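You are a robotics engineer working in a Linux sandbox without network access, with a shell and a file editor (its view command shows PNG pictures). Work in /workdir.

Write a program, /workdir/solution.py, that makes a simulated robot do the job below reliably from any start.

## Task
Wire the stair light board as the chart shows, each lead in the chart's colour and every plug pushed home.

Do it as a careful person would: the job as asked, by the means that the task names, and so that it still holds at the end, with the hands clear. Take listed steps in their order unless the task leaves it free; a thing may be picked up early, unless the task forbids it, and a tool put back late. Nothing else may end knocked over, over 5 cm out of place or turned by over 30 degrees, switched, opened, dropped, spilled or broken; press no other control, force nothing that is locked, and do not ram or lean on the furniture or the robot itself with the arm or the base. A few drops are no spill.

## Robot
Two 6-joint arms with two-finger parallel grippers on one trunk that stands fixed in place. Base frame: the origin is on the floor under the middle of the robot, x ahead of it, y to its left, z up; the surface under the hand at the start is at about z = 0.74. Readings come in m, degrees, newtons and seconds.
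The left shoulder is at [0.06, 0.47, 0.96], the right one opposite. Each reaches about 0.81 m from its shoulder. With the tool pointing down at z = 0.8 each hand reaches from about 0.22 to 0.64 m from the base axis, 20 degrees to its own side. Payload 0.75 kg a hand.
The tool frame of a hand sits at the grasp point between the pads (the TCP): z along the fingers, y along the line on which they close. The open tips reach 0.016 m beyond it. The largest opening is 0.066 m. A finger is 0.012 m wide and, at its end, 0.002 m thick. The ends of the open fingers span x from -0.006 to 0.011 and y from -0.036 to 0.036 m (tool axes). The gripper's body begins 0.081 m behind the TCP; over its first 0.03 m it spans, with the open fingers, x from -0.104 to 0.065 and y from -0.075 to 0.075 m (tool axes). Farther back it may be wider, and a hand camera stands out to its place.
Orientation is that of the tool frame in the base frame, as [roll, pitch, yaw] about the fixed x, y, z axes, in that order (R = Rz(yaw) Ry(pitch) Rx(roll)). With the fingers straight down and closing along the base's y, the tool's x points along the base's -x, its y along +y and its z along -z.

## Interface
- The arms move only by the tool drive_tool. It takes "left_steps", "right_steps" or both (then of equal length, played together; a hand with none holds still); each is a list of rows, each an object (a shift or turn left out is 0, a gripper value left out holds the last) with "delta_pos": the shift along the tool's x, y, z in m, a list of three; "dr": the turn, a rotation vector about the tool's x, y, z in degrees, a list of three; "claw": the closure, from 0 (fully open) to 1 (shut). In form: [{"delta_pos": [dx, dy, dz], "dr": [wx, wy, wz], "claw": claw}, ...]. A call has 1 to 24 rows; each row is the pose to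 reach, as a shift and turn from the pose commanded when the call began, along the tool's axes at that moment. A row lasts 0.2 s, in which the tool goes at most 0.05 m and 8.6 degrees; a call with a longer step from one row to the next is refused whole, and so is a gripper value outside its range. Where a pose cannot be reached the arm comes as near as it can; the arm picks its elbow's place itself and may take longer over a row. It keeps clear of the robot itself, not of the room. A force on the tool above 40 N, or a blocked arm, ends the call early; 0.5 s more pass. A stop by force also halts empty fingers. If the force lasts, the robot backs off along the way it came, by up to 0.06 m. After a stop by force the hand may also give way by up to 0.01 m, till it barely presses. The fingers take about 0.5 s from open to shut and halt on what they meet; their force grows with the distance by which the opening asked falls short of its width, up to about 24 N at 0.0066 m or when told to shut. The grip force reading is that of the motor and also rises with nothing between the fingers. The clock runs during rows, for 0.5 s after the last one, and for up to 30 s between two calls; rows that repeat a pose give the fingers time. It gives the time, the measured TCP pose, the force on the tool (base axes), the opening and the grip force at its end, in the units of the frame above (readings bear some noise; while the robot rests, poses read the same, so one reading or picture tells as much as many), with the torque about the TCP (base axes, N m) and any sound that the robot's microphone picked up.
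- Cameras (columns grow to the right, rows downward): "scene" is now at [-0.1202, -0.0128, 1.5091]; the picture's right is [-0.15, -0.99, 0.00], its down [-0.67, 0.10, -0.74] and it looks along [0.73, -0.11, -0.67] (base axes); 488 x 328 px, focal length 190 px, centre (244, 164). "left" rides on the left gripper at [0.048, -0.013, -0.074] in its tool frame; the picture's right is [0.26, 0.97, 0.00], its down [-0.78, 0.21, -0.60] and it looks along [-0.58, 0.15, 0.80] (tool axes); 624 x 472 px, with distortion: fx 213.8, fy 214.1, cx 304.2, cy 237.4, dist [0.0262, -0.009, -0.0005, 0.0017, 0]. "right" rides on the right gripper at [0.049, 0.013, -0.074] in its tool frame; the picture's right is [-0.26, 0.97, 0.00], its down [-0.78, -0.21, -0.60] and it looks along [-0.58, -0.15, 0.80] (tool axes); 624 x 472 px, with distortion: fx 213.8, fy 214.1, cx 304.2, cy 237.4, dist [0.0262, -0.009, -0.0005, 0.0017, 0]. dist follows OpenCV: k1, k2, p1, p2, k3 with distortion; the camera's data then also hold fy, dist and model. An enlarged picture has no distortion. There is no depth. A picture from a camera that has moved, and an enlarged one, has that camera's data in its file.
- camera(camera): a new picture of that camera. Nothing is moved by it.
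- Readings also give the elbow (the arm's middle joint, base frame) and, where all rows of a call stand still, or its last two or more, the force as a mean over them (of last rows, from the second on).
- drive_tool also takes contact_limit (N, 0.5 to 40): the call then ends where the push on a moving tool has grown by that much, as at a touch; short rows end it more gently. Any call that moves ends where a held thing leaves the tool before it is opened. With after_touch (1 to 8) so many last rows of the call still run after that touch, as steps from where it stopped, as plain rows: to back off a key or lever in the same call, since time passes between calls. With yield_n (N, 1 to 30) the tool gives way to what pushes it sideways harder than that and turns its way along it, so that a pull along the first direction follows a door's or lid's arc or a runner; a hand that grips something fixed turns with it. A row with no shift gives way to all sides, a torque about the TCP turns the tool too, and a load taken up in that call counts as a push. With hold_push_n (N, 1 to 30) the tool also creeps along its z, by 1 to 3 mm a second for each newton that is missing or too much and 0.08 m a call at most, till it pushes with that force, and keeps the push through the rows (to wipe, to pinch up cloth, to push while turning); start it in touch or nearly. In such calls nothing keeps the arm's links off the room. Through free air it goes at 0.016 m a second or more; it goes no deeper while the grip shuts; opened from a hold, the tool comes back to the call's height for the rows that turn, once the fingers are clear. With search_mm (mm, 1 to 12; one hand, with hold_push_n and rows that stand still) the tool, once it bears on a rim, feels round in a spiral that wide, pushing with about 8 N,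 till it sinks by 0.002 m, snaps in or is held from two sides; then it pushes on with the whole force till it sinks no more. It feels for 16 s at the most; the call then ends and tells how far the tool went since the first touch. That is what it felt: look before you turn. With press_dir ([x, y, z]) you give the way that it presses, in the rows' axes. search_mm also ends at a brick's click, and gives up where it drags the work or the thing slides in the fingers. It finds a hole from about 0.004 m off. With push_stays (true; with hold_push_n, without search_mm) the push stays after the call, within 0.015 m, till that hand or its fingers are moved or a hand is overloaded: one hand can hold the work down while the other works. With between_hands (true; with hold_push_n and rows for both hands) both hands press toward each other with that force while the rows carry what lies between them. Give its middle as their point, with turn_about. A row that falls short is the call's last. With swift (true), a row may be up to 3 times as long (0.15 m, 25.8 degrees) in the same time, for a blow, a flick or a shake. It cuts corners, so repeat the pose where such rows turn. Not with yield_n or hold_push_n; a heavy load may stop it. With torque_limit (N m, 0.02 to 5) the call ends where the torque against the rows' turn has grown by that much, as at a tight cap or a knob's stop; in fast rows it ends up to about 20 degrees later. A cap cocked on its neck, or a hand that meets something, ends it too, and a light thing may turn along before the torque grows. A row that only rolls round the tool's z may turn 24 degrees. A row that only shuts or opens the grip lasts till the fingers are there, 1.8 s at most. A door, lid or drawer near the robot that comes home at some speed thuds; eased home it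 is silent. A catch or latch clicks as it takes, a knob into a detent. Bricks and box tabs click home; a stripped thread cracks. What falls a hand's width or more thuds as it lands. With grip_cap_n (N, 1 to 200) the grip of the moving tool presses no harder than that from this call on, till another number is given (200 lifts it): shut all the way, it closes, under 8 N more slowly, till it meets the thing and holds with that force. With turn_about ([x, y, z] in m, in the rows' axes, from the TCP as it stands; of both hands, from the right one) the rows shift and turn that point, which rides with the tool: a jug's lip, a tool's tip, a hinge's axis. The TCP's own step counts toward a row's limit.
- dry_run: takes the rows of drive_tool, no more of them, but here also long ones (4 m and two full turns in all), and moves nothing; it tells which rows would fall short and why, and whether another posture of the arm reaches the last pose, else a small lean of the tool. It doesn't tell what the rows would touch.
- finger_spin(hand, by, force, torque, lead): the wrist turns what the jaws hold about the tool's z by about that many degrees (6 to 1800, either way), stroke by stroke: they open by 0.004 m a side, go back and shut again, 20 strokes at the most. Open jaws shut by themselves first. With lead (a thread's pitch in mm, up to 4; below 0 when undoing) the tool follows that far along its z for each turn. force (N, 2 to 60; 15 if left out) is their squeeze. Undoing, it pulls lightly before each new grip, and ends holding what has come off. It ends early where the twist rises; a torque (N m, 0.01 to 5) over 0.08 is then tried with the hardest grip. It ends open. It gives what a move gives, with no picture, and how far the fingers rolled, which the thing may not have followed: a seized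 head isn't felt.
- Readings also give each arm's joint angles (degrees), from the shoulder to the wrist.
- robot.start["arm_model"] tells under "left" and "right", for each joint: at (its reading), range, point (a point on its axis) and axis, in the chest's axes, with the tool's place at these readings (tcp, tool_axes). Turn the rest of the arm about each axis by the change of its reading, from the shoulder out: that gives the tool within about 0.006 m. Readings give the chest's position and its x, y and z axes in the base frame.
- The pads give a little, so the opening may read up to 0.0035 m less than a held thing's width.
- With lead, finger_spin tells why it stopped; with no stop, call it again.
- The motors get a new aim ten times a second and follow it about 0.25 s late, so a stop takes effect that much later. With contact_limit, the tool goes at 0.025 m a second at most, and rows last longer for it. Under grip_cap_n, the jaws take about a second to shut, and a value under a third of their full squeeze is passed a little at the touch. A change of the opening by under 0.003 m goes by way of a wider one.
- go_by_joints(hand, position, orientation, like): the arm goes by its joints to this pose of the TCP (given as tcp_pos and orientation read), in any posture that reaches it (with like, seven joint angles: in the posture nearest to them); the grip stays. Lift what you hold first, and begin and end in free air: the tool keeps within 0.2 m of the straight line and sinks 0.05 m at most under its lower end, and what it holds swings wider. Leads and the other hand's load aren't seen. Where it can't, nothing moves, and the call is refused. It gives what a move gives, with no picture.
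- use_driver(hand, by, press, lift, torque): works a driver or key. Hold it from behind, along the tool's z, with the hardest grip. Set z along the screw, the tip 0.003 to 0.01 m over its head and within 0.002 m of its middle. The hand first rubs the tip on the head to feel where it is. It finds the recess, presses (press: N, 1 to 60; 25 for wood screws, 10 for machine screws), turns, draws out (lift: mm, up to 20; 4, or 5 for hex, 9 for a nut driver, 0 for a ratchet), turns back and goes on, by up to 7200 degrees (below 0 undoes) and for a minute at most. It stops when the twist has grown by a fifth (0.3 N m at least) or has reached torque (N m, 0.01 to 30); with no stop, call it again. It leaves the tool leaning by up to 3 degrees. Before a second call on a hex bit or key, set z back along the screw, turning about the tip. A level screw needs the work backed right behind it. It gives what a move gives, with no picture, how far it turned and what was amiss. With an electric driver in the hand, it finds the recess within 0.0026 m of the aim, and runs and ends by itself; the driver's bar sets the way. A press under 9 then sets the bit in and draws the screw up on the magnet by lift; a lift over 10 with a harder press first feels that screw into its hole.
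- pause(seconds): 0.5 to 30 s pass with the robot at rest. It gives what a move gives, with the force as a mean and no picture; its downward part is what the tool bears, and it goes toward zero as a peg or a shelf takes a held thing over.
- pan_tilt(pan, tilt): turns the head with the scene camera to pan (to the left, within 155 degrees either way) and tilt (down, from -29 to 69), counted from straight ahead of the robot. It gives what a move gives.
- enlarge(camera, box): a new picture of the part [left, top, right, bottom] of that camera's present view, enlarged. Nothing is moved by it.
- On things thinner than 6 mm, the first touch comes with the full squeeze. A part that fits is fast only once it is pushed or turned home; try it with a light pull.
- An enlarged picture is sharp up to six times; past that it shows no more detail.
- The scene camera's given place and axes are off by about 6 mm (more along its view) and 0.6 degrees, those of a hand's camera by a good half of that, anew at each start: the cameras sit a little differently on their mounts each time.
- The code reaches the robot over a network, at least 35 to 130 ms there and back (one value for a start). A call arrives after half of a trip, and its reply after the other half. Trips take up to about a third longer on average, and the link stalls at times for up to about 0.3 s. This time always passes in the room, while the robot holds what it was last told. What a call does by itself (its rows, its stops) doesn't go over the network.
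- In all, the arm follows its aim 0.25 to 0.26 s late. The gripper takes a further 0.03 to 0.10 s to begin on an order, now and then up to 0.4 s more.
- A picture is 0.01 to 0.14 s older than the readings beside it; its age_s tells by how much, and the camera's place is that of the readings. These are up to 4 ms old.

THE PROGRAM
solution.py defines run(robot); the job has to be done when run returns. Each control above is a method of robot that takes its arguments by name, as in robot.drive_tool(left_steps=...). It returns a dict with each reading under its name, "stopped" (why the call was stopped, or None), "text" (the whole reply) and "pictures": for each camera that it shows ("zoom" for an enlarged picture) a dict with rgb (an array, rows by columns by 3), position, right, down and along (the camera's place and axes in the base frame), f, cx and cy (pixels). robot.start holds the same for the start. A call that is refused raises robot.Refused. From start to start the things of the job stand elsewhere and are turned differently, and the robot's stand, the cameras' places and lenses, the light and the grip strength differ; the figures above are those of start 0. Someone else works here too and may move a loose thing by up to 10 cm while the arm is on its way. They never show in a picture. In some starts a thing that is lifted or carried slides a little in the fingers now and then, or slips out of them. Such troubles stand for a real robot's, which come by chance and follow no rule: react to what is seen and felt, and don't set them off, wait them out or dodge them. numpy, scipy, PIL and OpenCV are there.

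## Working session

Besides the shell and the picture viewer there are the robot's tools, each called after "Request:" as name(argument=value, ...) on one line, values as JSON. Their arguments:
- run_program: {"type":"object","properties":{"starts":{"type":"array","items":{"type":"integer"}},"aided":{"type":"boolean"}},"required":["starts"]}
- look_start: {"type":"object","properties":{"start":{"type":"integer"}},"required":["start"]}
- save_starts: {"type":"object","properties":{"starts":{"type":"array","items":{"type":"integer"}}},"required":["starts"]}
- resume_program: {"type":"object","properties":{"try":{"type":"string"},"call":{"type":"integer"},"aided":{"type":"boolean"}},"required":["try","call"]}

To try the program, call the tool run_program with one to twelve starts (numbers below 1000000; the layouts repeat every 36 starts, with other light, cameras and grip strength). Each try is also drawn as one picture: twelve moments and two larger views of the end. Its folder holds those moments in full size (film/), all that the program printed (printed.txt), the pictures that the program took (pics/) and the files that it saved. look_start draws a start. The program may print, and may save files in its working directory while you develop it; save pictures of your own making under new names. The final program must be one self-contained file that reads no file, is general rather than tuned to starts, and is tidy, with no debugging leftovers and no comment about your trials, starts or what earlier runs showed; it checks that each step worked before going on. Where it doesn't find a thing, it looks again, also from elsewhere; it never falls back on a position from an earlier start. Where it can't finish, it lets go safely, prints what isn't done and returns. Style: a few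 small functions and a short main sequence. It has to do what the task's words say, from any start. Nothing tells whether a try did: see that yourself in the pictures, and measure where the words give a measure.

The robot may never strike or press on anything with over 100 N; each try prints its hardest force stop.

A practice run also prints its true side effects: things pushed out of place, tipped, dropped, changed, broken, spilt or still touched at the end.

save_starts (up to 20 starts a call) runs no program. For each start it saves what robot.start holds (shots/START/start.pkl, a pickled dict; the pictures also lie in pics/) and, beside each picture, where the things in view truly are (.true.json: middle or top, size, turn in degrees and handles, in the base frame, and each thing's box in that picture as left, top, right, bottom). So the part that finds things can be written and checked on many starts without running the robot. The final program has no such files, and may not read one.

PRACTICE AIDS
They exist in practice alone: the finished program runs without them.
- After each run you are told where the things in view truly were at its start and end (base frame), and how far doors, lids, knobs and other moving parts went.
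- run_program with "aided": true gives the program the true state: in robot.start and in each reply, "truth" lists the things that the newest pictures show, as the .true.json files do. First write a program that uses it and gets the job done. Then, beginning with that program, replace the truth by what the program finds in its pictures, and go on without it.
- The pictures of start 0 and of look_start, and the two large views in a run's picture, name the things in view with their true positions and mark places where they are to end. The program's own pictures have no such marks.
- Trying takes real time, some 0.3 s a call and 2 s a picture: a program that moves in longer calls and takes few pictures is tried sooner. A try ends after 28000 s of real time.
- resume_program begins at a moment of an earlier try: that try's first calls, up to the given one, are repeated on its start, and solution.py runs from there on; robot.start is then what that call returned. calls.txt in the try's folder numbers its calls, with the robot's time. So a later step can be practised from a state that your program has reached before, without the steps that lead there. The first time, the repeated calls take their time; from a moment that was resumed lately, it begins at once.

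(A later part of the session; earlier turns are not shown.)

```bash
cd /workdir && cat src/e_plan.py src/g_main.py
```

```text
# ---------------------------------------------------------------- planning

PAD, GAP = np.array([0.0025, 0, 0.0105]), 0.02
TETHER, LANDINGS = 0.22, (0.095, 0.12, 0.145)
RISKY, HOPELESS = 10, 25

# Where the free plug's pin hangs when a lead is held by its other plug.
HANG_AHEAD, HANG_DROP = 0.05, 0.215

ANY_ANGLE = range(50, 141, 10)


def block(x, y, z, step=0.01):
    """Points on the faces of a box."""
    ticks = [np.linspace(low, high, 2 + int((high - low) / step)) for low, high in (x, y, z)]
    points = np.stack(np.meshgrid(*ticks), -1).reshape(-1, 3)
    return points[np.any((points == points.min(axis=0)) | (points == points.max(axis=0)), axis=1)]


# The right hand with some room round it: fingers, rail, the two cameras and the body.
FINGERS = np.array([[x, side * y, 0.016 - t] for t in np.linspace(0, 0.09, 16) for side in (-1, 1)
                    for x in np.linspace(-0.006 - 0.14 * t, 0.011 + 0.12 * t, 4)
                    for y in (GAP / 2, GAP / 2 + 0.002 + 0.41 * t)])
HAND_POINTS = np.concatenate([
    FINGERS, block((-0.039, 0.039), (-0.079, 0.079), (-0.11, -0.077)),
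    block((0.035, 0.07), (-0.007, 0.033), (-0.1, -0.068)), block((-0.116, -0.03), (-0.029, 0.029), (-0.135, -0.09)),
    block((-0.045, 0.045), (-0.045, 0.045), (-0.245, -0.11), 0.02)])


class Grasp(NamedTuple):
    """How a hand takes a plug: the way that the fingers cross it and their angle to its pin."""
    cost: float
    hand: str
    across: np.ndarray
    angle: float
    q: np.ndarray


class Plan(NamedTuple):
    """A plug, how it is picked up, how it is held in its socket, and where the lead's other plug is laid."""
    cost: float
    plug: Plug = None
    pick: Grasp = None
    socket: str = None
    seat: Grasp = None
    trail: np.ndarray = None


def best(plans):
    return min(plans, key=lambda plan: plan.cost, default=Plan(np.inf))


def crowding(hand, pose, obstacles):
    """The cost of the hand's being at this pose among the things on the table."""
    points = apply(pose @ MIRROR[hand], HAND_POINTS) + 0.0015 * UP
    hard, soft, cables = (np.maximum(height_at(heights, points) - points[:, 2], 0) for heights in obstacles)
    return HOPELESS * (hard.max() > 0) + 200 * hard.max() + norm(soft) / 0.05 + min(norm(cables) / 0.015, 12)


def grasp_pose(scene, plug, across, angle):
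    """The tool's pose on a plug, a little behind its middle, and how far the floor keeps the pads off its axis."""
    across = unit(across - (across @ plug.way) * plug.way)
    z = np.cos(angle) * plug.way + np.sin(angle) * across
    x = np.sin(angle) * plug.way - np.cos(angle) * across
    axes = np.array([x, np.cross(z, x), z]).T
    pose = frame(plug.middle - 0.005 * plug.way - axes @ PAD, axes)
    floor = min(scene.floor(plug.middle), plug.middle[2] - RADIUS)
    lift = max(0, floor + 0.0005 - apply(pose, FINGERS)[:, 2].min()) / max(0.5, -across[2])
    return shifted(pose, -lift * across), lift


def grasps(scene, hand, plug, obstacles, choices):
    """Those of the choices, each a cost, a way across and an angle, that the hand can take."""
    found, sunk = [], max(0, scene.floor(plug.middle) + RADIUS - plug.middle[2]) * UP
    for cost, across, angle in choices:
        pose, lift = grasp_pose(scene, plug, across, angle)
        q = inverse(hand, pose)
        if leeway(q) > 4 and lift < 0.0055:
            cost += crowding(hand, shifted(pose, sunk), obstacles) + (lift / 0.0035) ** 4
            cost += (8 / leeway(q)) ** 2 + np.exp(-(q[4] / 0.15) ** 2)
            cost += sum(2 * np.exp(-norm(q - failed) ** 2 / 0.1) for by, failed in scene.setbacks if by == hand)
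            found += [Grasp(cost, hand, across, angle, q)] * bool(cost < HOPELESS)
    return found


def upright_grasps(scene, hand, plug, obstacles):
    """The grasps with which a hand can push on a standing plug; best along the arm, where it is stiff."""
    return grasps(scene, hand, plug, obstacles, [
        ((swing / 35) ** 2 + ((angle - 40) / 25) ** 2,
         level(bearing(hand, plug.middle) + np.radians(swing)), np.radians(angle))
        for swing in range(-75, 76, 15) for angle in range(30, 56, 5)])


def picks(scene, hand, plug, obstacles, angles=range(60, 111, 10)):
    """The grasps with which a hand can take a plug that lies, or one that stands in a socket."""
    if stands(plug):
        return upright_grasps(scene, hand, plug, obstacles)
    down = unit(plug.way[2] * plug.way - UP)
    return grasps(scene, hand, plug, obstacles, [
        ((roll / 16) ** 2, turn(np.radians(roll) * plug.way) @ down, np.radians(angle))
        for roll in (0, -8, 8, -16, 16) for angle in angles])


def heading(grasp):
    """The azimuth in which the cable leaves the hand, counted on through the turns of the wrist."""
    q = grasp.q
    rough = MIRROR[grasp.hand][1, 1] * (q[0] - q[5] - q[3] * np.cos(q[4]))
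    return rough + wrapped(azimuth_of(forward(grasp.hand, q)[:3, 1]) - np.pi / 2 - rough)


def pair_up(scene, plug, picks, socket, seats, anchor=None):
    """The pick and the seat that go best together: with little to tip, and no cable wound round the hand."""
    if not picks or not seats:
        return Plan(np.inf)
    tipping = np.abs(np.subtract.outer([g.angle for g in picks], [g.angle for g in seats]))
    costs = np.add.outer([g.cost for g in picks], [g.cost for g in seats])
    costs += (tipping / np.radians(30)) ** 2 + HOPELESS * (tipping > np.radians(51))
    if anchor:
        before, after = (azimuth_of(scene.socket(anchor) - end) for end in (plug.middle, scene.socket(socket)))
        first, last = (np.array([heading(g) for g in group]) for group in (picks, seats))
        wound = np.subtract.outer(wrapped(before - first) + first + wrapped(after - before), last)
        costs += np.minimum((wound / 2.2) ** 4, 8)
    i, j = np.unravel_index(costs.argmin(), costs.shape)
    return Plan(costs[i, j], plug, picks[i], socket, seats[j])


def openings(scene, sockets, also=()):
    """For each hand and each of the sockets, the grasps with which it could push a plug in there."""
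    plugs = {socket: scene.seated(socket) for socket in sockets}
    return [(hand, socket, upright_grasps(scene, hand, plug, scene.obstacles(plug, also)))
            for hand in HANDS for socket, plug in plugs.items()]


def plan_into(scene, plug, openings, obstacles, anchor=None):
    """How a plug best goes through one of the openings."""
    options = {hand: picks(scene, hand, plug, obstacles) for hand in {hand for hand, _, seats in openings if seats}}
    return best(pair_up(scene, plug, options[hand], socket, seats, anchor) for hand, socket, seats in openings if seats)


def lying_at(scene, point, way):
    return Plug(np.r_[point[:2], scene.floor(point) + RADIUS], way)


def roughness(scene, plug, obstacles):
    """The cost of what stands or falls away round a place where a plug is to lie."""
    axes = np.array([plug.way, np.cross(UP, plug.way), UP])
    around = plug.middle + block((-0.03, 0.03), (-0.02, 0.02), (0, 0), 0.005) @ axes
    heights = np.maximum(height_at(obstacles.hard, around), height_at(obstacles.cables, around))
    steps = np.abs(heights - (plug.middle[2] - RADIUS))
    return np.mean(np.minimum(steps / 0.001, 15)) + HOPELESS * (plug.middle[0] < scene.near_edge())


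def entanglement(scene, plug):
    """The cost of laying a plug down on or near the leads that lie on the table."""
    leads = [other.middle - back * other.way for _, other in scene.loose for back in (0, 0.04, 0.08, 0.12)]
    return max((6 * np.exp(-(norm(point - plug.middle) / 0.045) ** 2) for point in leads), default=0)


def trails(scene, socket, other):
    """The cost of each way in which a lead may trail from its first socket, wherever about there its plug lands."""
    onward, ways = openings(scene, [other], [socket]), [level(np.radians(angle)) for angle in range(0, 360, 20)]
    others = np.maximum(scene.obstacles(scene.seated(socket)).soft, scene.cables)
    costs = np.zeros((len(ways), len(LANDINGS)))
    for (i, way), (j, distance) in itertools.product(enumerate(ways), enumerate(LANDINGS)):
        plug = lying_at(scene, scene.socket(socket) + distance * way, way)
        obstacles = scene.obstacles(plug, [socket])
        crossed = height_at(others, scene.socket(socket) + np.outer(np.linspace(0.02, distance + 0.05, 40), way))
        costs[i, j] = (roughness(scene, plug, obstacles) + entanglement(scene, plug)
                       + 200 * np.mean(np.maximum(crossed - BOARD_Z - 0.015, 0)))
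        if costs[i, j] < HOPELESS:
            costs[i, j] += plan_into(scene, plug, onward, obstacles, socket).cost
    costs = np.minimum(costs, HOPELESS) @ [0.25, 0.45, 0.3]
    return list(zip((costs + (np.roll(costs, 1) + np.roll(costs, -1)) / 2) / 4, ways))


def touch_down(scene, socket, seat, trail):
    """Where the pads are when the hanging plug of a lead that is to trail this way touches down."""
    landing = scene.socket(socket) + 0.145 * trail
    return np.r_[landing[:2], scene.floor(landing) + HANG_DROP] - HANG_AHEAD * seat.across


def forward_lean(plug, lead, seat):
    """How much a lead's loop will lean toward the robot; it keeps the bend with which it lay."""
    bend = sum(np.cross(plug.way, other.middle - plug.middle)[2] for other in lead)
    return max(0, np.sign(bend) * seat.across[1])


def plan_first(scene, wire, plugs):
    """How a lead with these plugs best goes into one of the wire's sockets, its other plug being laid down handy."""
    after = scene.without(plugs)
    options = {socket: trails(after, socket, other) for socket, other in itertools.permutations(wire.ends)}
    side = sum(SOCKETS[end][0] for end in wire.ends)

    def trail_for(socket, seat):
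        def strain(way):
            reach = norm(touch_down(scene, socket, seat, way) - shoulder(seat.hand))
            return (angle_between(way, seat.across) / 2) ** 6 + (max(0, reach - 0.68) / 0.025) ** 2

        return min(((cost + strain(way), way) for cost, way in options[socket]), key=lambda option: option[0])

    def rated(plug, socket, seat):
        far_hand = MIRROR[seat.hand][1, 1] * side < -0.01
        near_stand = scene.socket(socket)[0] < STAND_EDGE + 0.09
        return seat._replace(cost=seat.cost + trail_for(socket, seat)[0] + 3 * far_hand
                             + 6 * near_stand * forward_lean(plug, plugs, seat))

    choices = openings(after, wire.ends)
    plan = best(plan_into(scene, plug, [(hand, socket, [rated(plug, socket, seat) for seat in seats])
                                        for hand, socket, seats in choices], scene.obstacles(plug)) for plug in plugs)
    return plan._replace(trail=trail_for(plan.socket, plan.seat)[1]) if plan.seat else plan


def side_by_side(plug, other):
    return norm(other.middle - plug.middle) < 0.06


def leads_of(plugs):
    """The plugs in groups: those that lie side by side belong to one lead."""
    groups = {tuple(side_by_side(plug, other) for other in plugs) for plug in plugs}
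    return [list(itertools.compress(plugs, group)) for group in groups]


def plan_any(scene, plugs):
    """The easiest way to get hold of one of these plugs."""
    return best(Plan(grasp.cost, plug, grasp) for plug in plugs for hand in HANDS
                for grasp in picks(scene, hand, plug, scene.obstacles(plug), ANY_ANGLE))


def plan_rest(scene, arm, wire):
    """Where the held plug is best laid down, its cable toward its other end, to be taken up again for the wire."""
    anchor = scene.anchor(wire)
    centre = scene.socket(anchor) if anchor else apply(arm.pose(), PAD)
    onward = openings(scene, [end for end in wire.ends if end != anchor])
    held = angle_between(arm.held.way, UP)
    angles = [angle for angle in ANY_ANGLE if -6 < angle - np.degrees(held) < 45]
    plans = []
    for distance, way in itertools.product(LANDINGS, map(level, np.radians(range(0, 360, 20)))):
        plug = lying_at(scene, centre + distance * way, way)
        obstacles = scene.obstacles(plug)
        options = picks(scene, arm.hand, plug, obstacles, angles)
        if options:
            cost = roughness(scene, plug, obstacles)
            cost += min(plan_into(scene, plug, onward, obstacles, anchor).cost, HOPELESS)
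            plans += [Plan(cost + grasp.cost + 4 * (grasp.angle - held) ** 2 + norm(grasp.q - arm.joints()),
                           plug, grasp) for grasp in options]
    return best(plans)

# ---------------------------------------------------------------- the job

def fetch(rig, scene, wire, plan):
    """Move a plug that lies badly to a better place."""
    note('FETCH', told_plan(scene, plan))
    arm = rig.arms[plan.pick.hand]
    pick_up(arm, scene, wire.colour, plan)
    if not scene.anchor(wire):
        draw_clear(arm, scene, wire.colour)
    put_down(arm, scene, wire)
    let_go(arm)


def first_plug(rig, scene, wire):
    if not scene.lying(wire.colour):
        search(rig, scene, [np.array([0.48, scene.board[1, 3] + y, TABLE_Z]) for y in (0.35, 0, -0.35)])
    plugs = scene.lying(wire.colour)
    plan = best(plan_first(scene, wire, lead) for lead in leads_of(plugs))
    note('PLAN', told_plan(scene, plan))
    if plan.cost > HOPELESS:
        plan = plan_any(scene, plugs)
        if not plan.pick:
            raise Trouble(f'no {wire.colour} lead is within reach')
        return fetch(rig, scene, wire, plan)
    scene.strangers[wire] = [plug for plug in plugs if not side_by_side(plug, plan.plug)]
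    arm = rig.arms[plan.pick.hand]
    pick_up(arm, scene, wire.colour, plan)
    draw_clear(arm, scene, wire.colour)
    lay_out(arm, scene, plan)
    plug_in(arm, scene, wire.colour, plan)


def lay_again(rig, scene, wire, anchor):
    """Pull a lead's first plug again, to lay its other plug down better."""
    plan = plan_first(scene, wire, [scene.seated(anchor)])
    note('LAY AGAIN', told_plan(scene, plan))
    if not plan.pick:
        raise Trouble(f'the plug in {anchor} cannot be pulled')
    arm = rig.arms[plan.pick.hand]
    pick_up(arm, scene, wire.colour, plan)
    scene.home.remove(anchor)
    draw_out(arm, 50)
    scene.standing.remove(anchor)
    arm.freshly_held = False
    way_up = column(arm.hand, arm.joints())
    arm.travel(way_up)
    arm.swing(way_up[-1])  # An overload in the pull may have changed the command; this makes it exact again.
    lay_out(arm, scene, plan)
    plug_in(arm, scene, wire.colour, plan)


def free_end(scene, wire, anchor):
    """The loose plug of the lead that is plugged in here: it is near, it lies anew and it has no twin."""
    plugs = scene.lying(wire.colour)
    near = [plug for plug in plugs if norm(plug.middle - scene.socket(anchor)) < TETHER
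            and all(norm(plug.middle - other.middle) > 0.008 for other in scene.strangers[wire])]
    return min(near, default=None, key=lambda plug: norm(plug.middle - scene.socket(anchor))
               + 0.1 * sum(side_by_side(plug, other) for other in plugs))


def second_plug(rig, scene, wire, anchor):
    if not free_end(scene, wire, anchor):
        search(rig, scene, [scene.socket(anchor)])
    plug = free_end(scene, wire, anchor)
    note('LANDED', plug and (mm(plug.moved(inv(scene.board)).middle), mm(norm(plug.middle - scene.socket(anchor))), np.degrees(azimuth_of(plug.moved(inv(scene.board)).way)).round()))
    way_out = plan_any(scene, [plug] if plug else [])
    if way_out.cost > RISKY + 5 * scene.layings or len(scene.setbacks) > 3:
        scene.setbacks, scene.layings = [], scene.layings + 1
        return lay_again(rig, scene, wire, anchor)
    plan = plan_into(scene, plug, openings(scene, set(wire.ends) - {anchor}), scene.obstacles(plug), anchor)
    note('PLAN', told_plan(scene, plan))
    if plan.cost > HOPELESS or plan.pick.cost > max(RISKY, way_out.cost + 5):
        return fetch(rig, scene, wire, way_out)
    arm = rig.arms[plan.pick.hand]
    pick_up(arm, scene, wire.colour, plan, anchor)
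    carry_low(arm, scene, plan.seat.q, over_socket(arm, scene, plan), anchor)
    plug_in(arm, scene, wire.colour, plan)


def press(rig, scene, wire, socket):
    """Take hold of a plug that stands in its socket and push it home."""
    plan = plan_any(scene, [scene.seated(socket)])
    note('PRESS', told_plan(scene, plan))
    if not plan.pick:
        raise Trouble(f'the plug in {socket} cannot be reached')
    arm = rig.arms[plan.pick.hand]
    pick_up(arm, scene, wire.colour, plan)
    finish(arm, scene, wire.colour, socket, scene.socket(socket), 0.002)
    if socket not in scene.home:
        raise Trouble(f'the plug in {socket} did not go home')


def next_step(rig, scene, wire):
    half_in = [end for end in wire.ends if end in scene.standing and end not in scene.home]
    if half_in:
        press(rig, scene, wire, half_in[0])
    elif scene.anchor(wire):
        second_plug(rig, scene, wire, scene.anchor(wire))
    else:
        first_plug(rig, scene, wire)


def withdraw(arm, scene, wire):
    """Get the hand empty and out of the way, whatever has happened."""
    if arm.held and arm.reading('width') > 0.002:
        with suppress(Trouble):
            draw_out(arm)
            put_down(arm, scene, wire)
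    for _ in range(3):
        with suppress(Trouble):
            if arm.held:
                let_go(arm)
    park(arm)


def lay_wire(rig, scene, wire):
    """Work on one wire, looking the table over after each step, till both its plugs are home."""
    scene.setbacks, scene.layings = [], 0
    for _ in range(10):
        if scene.home.issuperset(wire.ends):
            return
        snap(rig, scene)
        try:
            next_step(rig, scene, wire)
        except (Trouble, ValueError, cv2.error) as trouble:
            print(f'{wire.colour} lead: {trouble}')
            note('TROUBLE', trouble if isinstance(trouble, Trouble) else traceback.format_exc())
            scene.setbacks.append(scene.trying)
        for arm in rig.arms.values():
            withdraw(arm, scene, wire)
        survey(rig, scene)


def set_up(rig):
    """Move the arms out of view, calibrate on the board, read the chart and find the leads."""
    for arm in rig.arms.values():
        park(arm)
    board = calibrate(rig, find_board(rig))
    for arm in rig.arms.values():
        park(arm)
    scene = Scene(board, *read_chart(rig, board))
    survey(rig, scene)
    return scene


def run(robot):
    rig = Rig(robot)
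    try:
        scene = set_up(rig)
    except Trouble as trouble:
        print(f'Nothing is wired: {trouble}.')
        return
    for wire in scene.wires * 2:
        lay_wire(rig, scene, wire)
    missing = [socket for socket in SOCKETS if socket not in scene.home]
    print(f'Not done: no plug is home in {", ".join(missing)}.' if missing else 'All the leads are plugged home.')
```

```bash
cd /workdir && cat src/f_work.py src/z_dev.py t65.py
```

```text
# ---------------------------------------------------------------- picking up and carrying


def column(hand, q):
    """The joint angles that lift the hand straight up from these, over all that stands on the table."""
    pose = forward(hand, q)
    x, y, z = apply(pose, PAD)
    return [joints_near(hand, q, pose[:3, :3], PAD, np.array([x, y, max(z, height)])) for height in (0.88, 0.98)]


def joints_for(hand, q, pose):
    return joints_near(hand, q, pose[:3, :3], PAD, apply(pose, PAD))


def backed_off(pose, distance):
    return shifted(pose, -distance * pose[:3, 2])


def go_to(arm, goal):
    """Bring the hand to these joint angles: up, across and down."""
    arm.travel([*column(arm.hand, arm.joints()), *column(arm.hand, goal)[::-1], goal], 0.045)


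def park(arm):
    """Rise and go to the parking place by the joints, which also makes the command exact again after a stop."""
    for _ in range(3):
        with suppress(Trouble):
            if apply(arm.pose(), PAD)[2] < 0.95:
                arm.travel(column(arm.hand, arm.joints()), 0.045)
            if not np.allclose(arm.command + arm.offsets, PARKED):
                arm.swing(PARKED)


def search(rig, scene, centres):
    """Look for loose plugs from above these places, with the hands' cameras."""
    obstacles = scene.obstacles(Plug(np.zeros(3), UP))
    for arm, centre in itertools.product(rig.arms.values(), centres):
        toward = bearing(arm.hand, centre)
        pose = hand_pose(np.r_[centre[:2], 1.02] - 0.06 * level(toward), toward, 0.3)
        q = joints_for(arm.hand, np.clip(inverse(arm.hand, pose), JOINT_LOW + 0.1, JOINT_HIGH - 0.1), pose)
        reached = forward(arm.hand, q)
        if norm(reached[:3, 3] - pose[:3, 3]) < 0.02 and crowding(arm.hand, reached, obstacles) < 1:
            go_to(arm, inverse(arm.hand, backed_off(reached, 0.01)))
            add_loose(arm.look(centre, 0.2), scene)
            park(arm)


def hover(arm, scene, plug, grasp):
    scene.trying = (arm.hand, grasp.q)
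    pose = backed_off(grasp_pose(scene, plug, grasp.across, grasp.angle)[0], 0.03)
    go_to(arm, joints_for(arm.hand, grasp.q, pose))


def rest_height(way):
    """How high over its floor the middle of a plug is that lies flat or, held up by its cable, on its front."""
    return RADIUS * norm(way[:2]) + BODY / 2 * abs(way[2])


def see_standing(arm, scene, colour, place):
    """A plug in its socket, as the hand's camera shows it, and the gap between the two."""
    hole = np.r_[place[:2], scene.board[2, 3]]
    view = arm.look(hole + BODY / 2 * UP, 0.036)
    hole, rim = fit_socket(view, hole, 0.003)

    def prior(fit):
        return [*(fit.middle + BODY / 2 * fit.way - hole)[:2] / 0.0003, *fit.way[:2] / 0.03]

    fit, share = max((fit_plug(view, colour, Plug(hole + (BODY / 2 + gap) * UP, -UP), prior)
                      for gap in (0, 0.004, 0.008)), key=lambda result: result[1])
    note('standing', mm(hole - place)[:2], round(rim, 2), round(share, 2), 'gap', mm((fit.middle - hole)[2] - BODY / 2), truth_gap(arm.rig, fit))
    if min(share, rim) < 0.45:
        raise Trouble(f'the {colour} plug was not made out in its socket')
    return fit, (fit.middle - hole)[2] - BODY / 2


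def locate(arm, scene, colour, plug):
    """A plug on the table or in a socket, as the hand's camera shows it; None if it is not there."""
    if stands(plug):
        return see_standing(arm, scene, colour, plug.middle)[0]
    view = arm.look(plug.middle, 0.036)
    floor = plug.middle[2] - rest_height(plug.way)

    def prior(fit):
        return 2 * np.arcsinh([(fit.middle[2] - floor - rest_height(fit.way)) / 0.0015, max(0, fit.way[2]) / 0.03])

    fit, share = fit_plug(view, colour, plug, prior)
    if share < 0.93:
        seen = [other for other in loose_plugs(view, scene, colour) if norm(other.middle - plug.middle) < 0.025]
        ways = [(guess, unit(sign * level(azimuth_of(guess.way)) - dip * UP))
                for guess in (fit, *seen) for sign in (1, -1) for dip in (0, 0.3, 0.6)]
        guesses = [Plug(view.on_level(view.project(guess.middle), floor + rest_height(way)), way)
                   for guess, way in ways]
        fit, share = max([(fit, share)] + [fit_plug(view, colour, guess, prior) for guess in guesses],
                         key=lambda result: result[1])
    note('locate', mm(fit.middle - plug.middle), fit.way.round(2), round(share, 2), truth_gap(arm.rig, fit))
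    return fit if share > 0.55 else None


def bar_the_way(arm, scene, plug, grasp):
    """A plug that is elsewhere each time is rolling about: set the fingers down in its path, so that it stops."""
    note('BAR THE WAY')
    pose = grasp_pose(scene, plug, grasp.across, grasp.angle)[0]
    arm.settle(pose[:3, :3], PAD, apply(pose, PAD), 0.003, 0.002)
    arm.rig.call('pause', seconds=25)


def check_hold(arm):
    if not 0.008 < arm.reading('width') < 0.0135:
        raise Trouble(f'the {arm.hand} hand does not hold the plug')


def close_on(arm, scene, plug, grasp):
    """Close in on a plug from a hover and grip it."""
    pose = grasp_pose(scene, plug, grasp.across, grasp.angle)[0]
    arm.settle(pose[:3, :3], PAD, apply(backed_off(pose, 0.014), PAD), 0.002, 0.004)
    arm.settle(pose[:3, :3], PAD, apply(pose, PAD), 0.0015, 0.0012)
    miss = apply(arm.pose(), PAD) - apply(pose, PAD)
    note('at grasp', mm([miss @ plug.way, miss @ pose[:3, 1], miss @ grasp.across]))
    if abs(miss @ plug.way) > 0.0045 or abs(miss @ pose[:3, 1]) > 0.003 or miss @ grasp.across < -0.003:
        raise Trouble('the fingers did not get round the plug')
    arm.grip(0)
    held = plug.moved(inv(arm.pose()))
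    arm.held, arm.freshly_held = Plug(held.middle * [1, 0, 1], unit(held.way * [1, 0, 1])), True
    note('gripped', arm.reading('width'), told(arm.held))
    check_hold(arm)


def pick_up(arm, scene, colour, plan, anchor=None):
    """Look at the plan's plug from near by, choose the grasp anew and take the plug."""
    plug, pick = plan.plug, plan.pick
    arm.grip(GAP)
    for leave_to_change in (10, 10, 0.25):
        hover(arm, scene, plug, pick)
        found = locate(arm, scene, colour, plug)
        if not found:
            if len(scene.setbacks) > 1:
                bar_the_way(arm, scene, plug, pick)
            raise Trouble(f'the {colour} plug is not where it was seen')
        plug, before = found, pick
        scene.loose = [(c, plug if c == colour and norm(p.middle - plug.middle) < 0.025 else p) for c, p in scene.loose]
        options = [grasp._replace(cost=grasp.cost + 0.5 * (norm(grasp.q - before.q) > 0.1))
                   for grasp in picks(scene, arm.hand, plug, scene.obstacles(plug), ANY_ANGLE)
                   if norm(grasp.q - before.q) < leave_to_change]
        pick = (pair_up(scene, plug, options, plan.socket, [plan.seat], anchor) if plan.seat
                else best(Plan(grasp.cost, plug, grasp) for grasp in options)).pick
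        if not pick:
            raise Trouble(f'the fingers cannot get at the {colour} plug')
        if norm(pick.q - before.q) < 0.25:
            return close_on(arm, scene, plug, pick)


def carry(arm, goal, places, turned, pace):
    """Take the pads through some places, the hand having made these parts of its turn to the goal's axes."""
    here, path = arm.joints(), []
    for place, part in zip(places, turned):
        q = here + part * (goal - here)
        path.append(joints_near(arm.hand, q, forward(arm.hand, q)[:3, :3], PAD, place))
    arm.travel(path, pace)


def draw_clear(arm, scene, colour):
    """A cable that lies against the board may be caught under its edge: draw it away before lifting it."""
    held = arm.held.moved(arm.pose())
    cable = np.array([plug.middle - back * plug.way for plug in scene.lying(colour) if side_by_side(plug, held)
                      for back in np.linspace(0.03, 0.12, 10)]).reshape(-1, 3)
    against = np.all(np.abs(apply(inv(scene.board), cable)[:, :2]) < BOARD_HALF + 0.012, axis=1)
    if held.middle[2] < BOARD_Z - 0.01 and against.any():
        away = np.sign(apply(inv(scene.board), held.middle)[0]) * scene.board[:3, 0]
        note('DRAW CLEAR')
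        places = apply(arm.pose(), PAD) + 0.025 * UP + np.outer([0.015, 0.08, 0.16], away)
        carry(arm, arm.joints(), places, np.zeros(len(places)), 0.02)


def over_socket(arm, scene, plan):
    """Where the pads are when the pin is a little over the socket."""
    return scene.socket(plan.socket) + 0.022 * UP + forward(arm.hand, plan.seat.q)[:3, :3] @ (PAD - arm.held.tip)


def lay_out(arm, scene, plan):
    """Lift the lead clear, let its hanging plug come to rest and touch down, and lay it out toward the socket."""
    start, end = apply(arm.pose(), PAD), over_socket(arm, scene, plan)
    spot = touch_down(scene, plan.socket, plan.seat, plan.trail)
    lifted, high = (np.r_[place[:2], 1.125] for place in (start, spot))
    carry(arm, plan.seat.q, [(start + lifted) / 2, lifted, (lifted + high) / 2, high], [0, 0, 0.5, 1], 0.035)
    arm.rig.call('pause', seconds=4.5)
    check_hold(arm)
    note('hang', hang(arm, scene, plan))
    parts = np.linspace(0, 1, 7)[:, None]
    carry(arm, plan.seat.q, spot + (end - spot) * parts ** [1, 1, 1.5], np.ones(len(parts)), 0.022)


def carry_low(arm, scene, goal, end, anchor):
    """Carry a plug to a place over the things on the board, as high as its cable allows."""
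    places = np.linspace(apply(arm.pose(), PAD), end, 5)
    spans = norm((places - scene.socket(anchor))[:, :2], axis=1) if anchor else 0
    places[:, 2] = scene.board[2, 3] + np.clip(0.03 + np.sqrt(np.maximum(0.135 ** 2 - spans ** 2, 0)), 0.065, 0.11)
    carry(arm, goal, [*places, end], [0, 0.15, 0.4, 0.7, 1, 1], 0.025)


def let_go(arm):
    arm.relax()
    arm.grip(GAP)
    arm.held = None
    arm.travel([joints_for(arm.hand, arm.joints(), backed_off(arm.pose(), 0.05))], 0.025)


def put_down(arm, scene, wire):
    """Lower the held plug onto a free place where it can be picked up well."""
    plan = plan_rest(scene, arm, wire)
    note('PUT DOWN', told_plan(scene, plan))
    if plan.pick:
        pose = grasp_pose(scene, plan.plug, plan.pick.across, plan.pick.angle)[0]
        lowest = min(apply(pose, arm.held.tip)[2] - 0.002, apply(pose, arm.held.middle)[2] - RADIUS)
        place = apply(pose, PAD) + max(0.001, scene.floor(plan.plug.middle) + 0.001 - lowest) * UP
        carry_low(arm, scene, plan.pick.q, place + 0.01 * UP, scene.anchor(wire))
        arm.settle(pose[:3, :3], PAD, place, 0.01, 0.002)


# ---------------------------------------------------------------- plugging in

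def pivot_of(held):
    """The point of a held plug's axis that lies between the pads."""
    return held.middle + ((PAD - held.middle) @ held.way) * held.way


def swivelled(held, way, slide=0.0):
    pivot = pivot_of(held)
    return Plug(pivot + ((held.middle - pivot) @ held.way + slide) * way, way)


def fit_held(sights, tool, guesses, play):
    """The best fit, from these guesses, of a plug that can slide and turn between the pads; and its shares."""
    def fit_from(guess):
        def prior(fit):
            held = fit.moved(inv(tool))
            return [held.middle[1] / 0.001, held.way[1] / 0.02, np.cross(guess.way, held.way)[1] / play,
                    np.cross(guess.way, held.middle - guess.middle)[1] / (0.0006 * len(sights))]

        fit, shares = fit_outline(sights, guess.moved(tool), prior, 0.004)
        return fit.moved(inv(tool)), shares

    return max(map(fit_from, guesses), key=lambda result: sum(result[1]))


def see_held(arm, colour, hole, *guesses):
    """Measure how the plug sits between the fingers; gives the socket's place as the same picture has it.

    The hand's own camera hardly shows how far the plug has turned, so the other hand looks on from the side.
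    Where a cable hides the plug or the socket, it gives None.
    """
    check_hold(arm)
    plug = arm.held.moved(arm.pose())
    view, side = (eye.look([plug.middle - 0.025 * plug.way, plug.tip, hole], 0.012) for eye in (arm, arm.other))
    (seen, rim), (beside, side_rim) = fit_socket(view, hole), fit_socket(side, hole, 0.007)
    hole, tool = seen if rim > 0.3 else hole, arm.pose_in(view)
    sights = [sight_of_held(each, colour, tool) for each in (view, side.at(shifted(side.pose, hole - beside)))]
    likely = [swivelled(guess, guess.way, slide) for guess in (arm.held, *guesses) for slide in (0, 0.004, -0.004)]
    slipped = [swivelled(arm.held, about(1, angle) @ UP, slide)
               for slide in (0.004, -0.003, -0.01) for angle in np.radians(range(25, 131, 15))]
    play = 0.012 if arm.freshly_held else 0.04
    for starts in (likely, slipped) if side_rim > 0.55 else ():
        held, shares = fit_held(sights, tool, starts, 0.1)
        note('side', told(held), np.round(shares, 2), round(side_rim, 2), mm(hole - beside))
        if min(shares) > 0.45 and sum(shares) > 1.25:
            likely, play = [held], 0.012
            break
    held, (share,) = fit_held(sights[:1], tool, likely, play)
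    if share < 0.6:
        other, (better,) = fit_held(sights[:1], tool, slipped, 0.06)
        note('wide', told(held), round(share, 2), '->', told(other), round(better, 2))
        held, share = (other, better) if better > share + 0.2 else (held, share)
    note('held', told(held), [round(float(share), 2)], truth_gap(arm.rig, held.moved(tool)))
    if share > 0.45:
        arm.held, arm.freshly_held = held, False
    return hole if share > 0.45 and rim > 0.3 else None


def line_up(arm, colour, hole, axes):
    """Look at the pin and the socket together; gives the socket's place as the camera has it."""
    arm.settle(axes, arm.held.tip, hole + 0.011 * UP, 0.005, 0.005)
    seen = see_held(arm, colour, hole)
    if seen is None:
        raise Trouble(f'the {colour} plug was not made out over its socket')
    note('socket', mm(seen - hole), 'tip', mm(apply(arm.pose(), arm.held.tip) - seen))
    pivot = pivot_of(arm.held)
    if (not 0.025 < norm(arm.held.tip - pivot) < 0.042 or norm(pivot - PAD) > 0.008
            or angle_between(axes @ arm.held.way, -UP) > 1):
        raise Trouble(f'the {colour} plug has slipped in the fingers')
    return seen


def depth_in(arm, hole):
    return hole[2] - apply(arm.pose(), arm.held.tip)[2]


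def at_mouth(arm, hole):
    return norm((apply(arm.pose(), arm.held.tip) - hole)[:2]) < 0.004 or depth_in(arm, hole) > 0.0045


def set_in(arm, hole, axes):
    """Lower the pin onto the socket's rim and slide it on the way it slants, so that it drops into the mouth."""
    ahead = unit((axes @ arm.held.way - 0.15 * axes[:, 2]) * [1, 1, 0])
    arm.settle(axes, arm.held.tip, hole - 0.0012 * ahead + 0.003 * UP, 0.0011, 0.003)
    note('over', mm(apply(arm.pose(), arm.held.tip) - hole), ahead.round(1))
    for along in (-0.0012, 0, 0.0015):
        if depth_in(arm, hole) < 0.0025:
            arm.steer(axes, arm.held.tip, hole + along * ahead - 0.003 * UP, touching=True)
            note('set in', mm(apply(arm.pose(), arm.held.tip) - hole), truth_gap(arm.rig, arm.held.moved(arm.pose())))


def stand_up(arm, hole, axes):
    """With the pin in the socket's mouth, let the plug pivot upright in a light grip."""
    pivot, pointing = pivot_of(arm.held), axes @ arm.held.way
    length, outward = norm(arm.held.tip - pivot), -unit(pointing * [1, 1, 0])
    slant = angle_between(pointing, -UP)
    arm.grip(0, force=7)
    for slant in np.linspace(slant, 0.04, 2 + int(slant / 0.13))[1:]:
        place = hole + (length - 0.0035) * (np.cos(slant) * UP + np.sin(slant) * outward)
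        place[2] = min(place[2], apply(arm.pose(), pivot)[2] + 0.001)
        arm.steer(axes, pivot, place, touching=True)
    if (apply(arm.pose(), pivot) - place) @ outward > 0.002:
        arm.steer(axes, pivot, place, touching=True)
    arm.grip(0)
    note('vaulted', mm((apply(arm.pose(), pivot) - hole) @ outward))


def push_home(arm, hole):
    """Push the held plug straight down, harder and harder, till it snaps in."""
    pivot, axes = pivot_of(arm.held), arm.pose()[:3, :3]
    axes = turn(0.6 * np.cross(axes @ arm.held.way, -UP)) @ axes
    for force in (1, 4, 8, 11, 14, 17, 20, 23):
        place = apply(arm.pose(), pivot)
        aside = (hole - place) * [1, 1, 0]
        place += aside * max(0, 1 - 0.0005 / max(norm(aside), 1e-6))
        arm.bear(axes, pivot, place - 0.0035 * UP, force)
        note('push', force, mm(apply(arm.pose(), pivot) - hole), mm(depth_in(arm, hole)), arm.reading('force'), truth_gap(arm.rig, arm.held.moved(arm.pose())))
        if arm.rig.snapped:
            arm.bear(axes, pivot, apply(arm.pose(), pivot) - 0.001 * UP, max(force, 12) + 3)
        grounded = apply(arm.pose(), FINGERS)[:, 2].min() < hole[2] + 0.0005
        if arm.rig.snapped or grounded or (force > 1 and depth_in(arm, hole) < 0.003):
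            return


def draw_out(arm, most=14):
    """Draw the held plug straight up out of the socket, pulling harder and harder, up to this force."""
    pose = arm.pose()
    for force in range(2, most + 1, 3):
        with suppress(Trouble):
            arm.bear(pose[:3, :3], PAD, np.r_[apply(pose, PAD)[:2], apply(arm.pose(), PAD)[2] + 0.003], -force)
        note('pull', force, mm(arm.pose()[:3, 3] - pose[:3, 3]), arm.reading('force'))
        if arm.pose()[2, 3] > pose[2, 3] + 0.012:
            return
    raise Trouble('the plug does not come out')


def finish(arm, scene, colour, socket, hole, tolerance):
    """Push a plug whose pin is in the socket home, let go and look at it; tells whether it was left there."""
    scene.standing.add(socket)
    arm.rig.snapped = False
    with suppress(Trouble):
        push_home(arm, hole)
    snapped = arm.rig.snapped
    if not snapped or depth_in(arm, hole) < PIN - 0.003:
        see_held(arm, colour, hole)
    note('pushed', snapped, mm(depth_in(arm, hole)))
    if depth_in(arm, hole) < 0.007:
        scene.standing.remove(socket)
        return False
    gap = 0 if snapped and depth_in(arm, hole) > PIN - 0.003 else PIN - depth_in(arm, hole)
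    let_go(arm)
    with suppress(Trouble):
        gap = see_standing(arm, scene, colour, hole)[1]
    if gap < tolerance:
        scene.home.add(socket)
    return True


def plug_in(arm, scene, colour, plan):
    hole, axes = scene.socket(plan.socket), forward(arm.hand, plan.seat.q)[:3, :3]
    scene.trying, sunk = (arm.hand, plan.seat.q), 0
    for _ in range(4):
        hole = line_up(arm, colour, hole, axes)
        set_in(arm, hole - sunk * (plan.seat.across + UP), axes)
        if at_mouth(arm, hole) and angle_between(axes @ arm.held.way, -UP) > 0.08:
            stand_up(arm, hole, axes)
            way = unit((apply(inv(arm.pose()), hole - 0.004 * UP) - pivot_of(arm.held)) * [1, 0, 1])
            slanting, arm.held = arm.held, swivelled(arm.held, way, -0.004)
            see_held(arm, colour, hole, slanting)
        note('stood', mm(arm.held.moved(arm.pose()).tip - hole), np.degrees(angle_between(arm.held.moved(arm.pose()).way, -UP)).round())
        upright = angle_between(arm.pose()[:3, :3] @ arm.held.way, -UP) < 0.25
        if upright and at_mouth(arm, hole) and finish(arm, scene, colour, plan.socket, hole, 0.001):
            return
        # A pin that is stopped by the rim but seems to be below it is that much nearer to the camera than it looks.
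        sunk = np.clip(depth_in(arm, hole), 0, 0.0025)
        draw_out(arm)
    raise Trouble(f'the {colour} plug did not go into {plan.socket}')

# ---------------------------------------------------------------- DEV ONLY
import pickle, time, base64, zlib, traceback
np.set_printoptions(precision=4, suppress=True, linewidth=220)
LOG, NOTES, VIEWS, SNAPS, WALL = [], [], [], {}, []
def note(*a): NOTES.append(f'[{len(LOG)}] ' + ' '.join(map(str, a)))
def mm(v): return np.round(1000 * np.asarray(v), 1)
def told(h): return '%s th %.0f piv %s' % (mm(h.middle), np.degrees(np.arctan2(h.way[0], h.way[2])), mm([(h.middle - PAD) @ h.way, np.cross(h.way, h.middle - PAD)[1]]))
def told_plan(sc, p):
    if not p.pick: return 'NONE'
    s = '%.1f %s %s th%.0f g%.0f (%.1f)' % (p.cost, p.pick.hand, p.plug.middle.round(3), np.degrees(p.pick.angle), np.degrees(np.arccos(min(1, -p.pick.across[2]))), p.pick.cost)
    if p.seat: s += ' -> %s b%.0f sw%.0f (%.1f)' % (p.socket, np.degrees(p.seat.angle), np.degrees(wrapped(azimuth_of(p.seat.across) - bearing(p.seat.hand, sc.socket(p.socket)))), p.seat.cost)
    return s + ('' if p.trail is None else ' L%s' % (apply(inv(sc.board), sc.socket(p.socket) + 0.115 * p.trail)[:2] * 1000).round())
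def truth_gap(rig, plug):
    T = [t for t in rig.readings.get('truth') or [] if 'plug' in t['name']]
    if not T: return ''
    c = plug.middle + 0.0025 * plug.way
    t = min(T, key=lambda t: norm(t['centre'] - c))
    return 'TRUE d%s z%.3f tilt %s/%.0f' % (mm(c - t['centre']).round(), t['centre'][2], t['tilt'], np.degrees(angle_between(plug.way, -UP)))
def hang(arm, scene, plan):
    out = []
    for k in range(1):
        pad = apply(arm.pose(), PAD); B = np.array([plan.seat.across, np.cross(UP, plan.seat.across), UP])
        out.append([mm(B @ (t['centre'] - pad)).round() for t in arm.rig.readings.get('truth') or [] if 'plug' in t['name'] and t['centre'][2] > 0.83 and norm(t['centre'] - pad) > 0.04])
    mate = sorted(scene.lying([c for c, p in scene.loose if norm(p.middle - plan.plug.middle) < 0.03][0]), key=lambda p: norm(p.middle - plan.plug.middle))[:2][-1] if not stands(plan.plug) else plan.plug
    return out, 'mate side', mm(np.cross(plan.plug.way, mate.middle - plan.plug.middle)[2]), 'trail', np.degrees(wrapped(azimuth_of(plan.trail) - azimuth_of(plan.seat.across))).round()
_call = Rig.call
def _logged(self, name, **k):
    t = time.time(); r = _call(self, name, **k); WALL.append((t, time.time()))
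    LOG.append((name, k, {a: b for a, b in r.items() if a not in ('pictures',)}, {h: a.command.copy() for h, a in getattr(self, 'arms', {}).items()}))
    if r.get('stopped'): note('STOPPED', r['stopped'][:200])
    if r.get('heard'): note('HEARD', r['heard'])
    return r
Rig.call = _logged
_vinit = View.__init__
def _vlog(self, picture, pose):
    _vinit(self, picture, pose); self.n = len(LOG); VIEWS.append(self)
View.__init__ = _vlog
def plain(x):
    if isinstance(x, tuple): return (type(x).__name__, [plain(y) for y in x])
    if isinstance(x, list): return [plain(y) for y in x]
    if isinstance(x, dict): return {(tuple(k) if isinstance(k, tuple) else k): plain(v) for k, v in x.items()}
    return x
def rich(x):
    if isinstance(x, tuple): return tuple(map(rich, x[1])) if x[0] == 'tuple' else globals()[x[0]](*map(rich, x[1]))
    if isinstance(x, list): return [rich(y) for y in x]
    if isinstance(x, dict): return {k: rich(v) for k, v in x.items()}
    return x
def snap(rig, scene):
    if SNAPS: dump()
    if sum('TROUBLE' in n for n in NOTES) >= MAXTROUBLE or len(LOG) > MAXCALLS: raise SystemError('dev limit')
    state = dict(mount=rig.scene_mount, lenses={c: {k: (v if k != 'rgb' else v.shape) for k, v in p.items()} for c, p in rig.lenses.items()},
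                 arms={h: {k: v for k, v in a.__dict__.items() if k != 'rig'} for h, a in rig.arms.items()}, scene=scene.__dict__)
    SNAPS[len(LOG)] = pickle.dumps(plain(state)); note('snap', len(scene.loose), 'loose', len(scene.standing), 'standing', len(scene.home), 'home', 't', rig.readings['time_s'])
def unsnap(robot, data):
    state = rich(pickle.loads(data))
    rig = Rig.__new__(Rig); rig.robot = robot; rig.readings = dict(robot.start); rig.scene_mount = state['mount']; rig.snapped = False
    rig.lenses = {c: dict(p, rgb=np.zeros(p['rgb'], np.uint8)) for c, p in state['lenses'].items()}
    rig.arms = {}
    for h, d in state['arms'].items():
        a = rig.arms[h] = Arm.__new__(Arm); a.__dict__.update(d); a.rig = rig
    scene = Scene.__new__(Scene); scene.__dict__.update(state['scene'])
    return rig, scene
def dump():
    pickle.dump(WALL, open('wall.pkl', 'wb')); pickle.dump(LOG, open('log.pkl', 'wb')); pickle.dump(SNAPS, open('snaps.pkl', 'wb')); open('notes.txt', 'w').write('\n'.join(NOTES) + '\n')
    pickle.dump([(v.n, cv2.imencode('.jpg', v.rgb, [cv2.IMWRITE_JPEG_QUALITY, 96, cv2.IMWRITE_JPEG_SAMPLING_FACTOR, cv2.IMWRITE_JPEG_SAMPLING_FACTOR_444])[1], v.pose, v.f, v.centre) for v in VIEWS], open('views.pkl', 'wb'))
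_run = run
def run(robot):
    t = time.time()
    try: _run(robot)
    except Exception: note('CRASH', traceback.format_exc()); print(traceback.format_exc()[-400:])
    finally: dump(); print(sum('TROUBLE' in n for n in NOTES), 'troubles', len(LOG), 'calls', round(time.time() - t), 's')
exec(open('dev.py').read())
def near_stand(views,board):
    points=np.stack(np.mgrid[STAND_EDGE-0.01:STAND_EDGE+0.04:0.002,board[1,3]-0.2:board[1,3]+0.2:0.002,0.78:0.88:0.002],-1)
    pixels=[view.project(points).reshape(len(points),-1,2) for view in views]
    out={}
    for colour in COLOURS:
        masks=[]
        for view in views:
            width=0.008/view.pixel_size(board[:3,3])
            ridges=cv2.morphologyEx(colour_strength(view.rgb,colour),cv2.MORPH_TOPHAT,disc(width))>30
            masks.append(colour_mask(view.rgb,colour)|(ridges&tends_to(view.rgb,colour)))
        f=np.all([view.sample(at,cv2.dilate(m,disc(3))) for view,at,m in zip(views,pixels,masks)],0).reshape(points.shape[:3])
        P=points[f]
        if len(P)>5: out[colour]=(len(P),round(np.percentile(P[:,0],2),3),P[P[:,0]<P[:,0].min()+0.025].mean(0).round(3))
    return out
for d in sorted(glob.glob('runs/02[46]*')+glob.glob('runs/03[034]*')):
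    try: d,L,S,V=loadrun(d[5:]); st,sc=state(S)
    except Exception as e: continue
    if sc.board[0,3]>0.40: continue
    ns=[n for n in sorted(V) if n-1 in V and L[n-1][1].get('camera')=='right' and L[n-2][1].get('camera')=='left' and L[n-3][1].get('camera')=='scene']
    if not ns: continue
    n=ns[-1]; T=[t for l in L[n-3:n] for t in l[2].get('truth') or [] if 'lead' in t['name'] and t['centre'][2]>0.79]
    tx={t['name'][:3]:min(min(c[0] for c in u['corners']) for u in T if u['name']==t['name']) for t in T}
    print(d[5:],round(sc.board[0,3],3),near_stand([V[n-1],V[n]],sc.board),{k:v for k,v in tx.items() if v<0.24})
```

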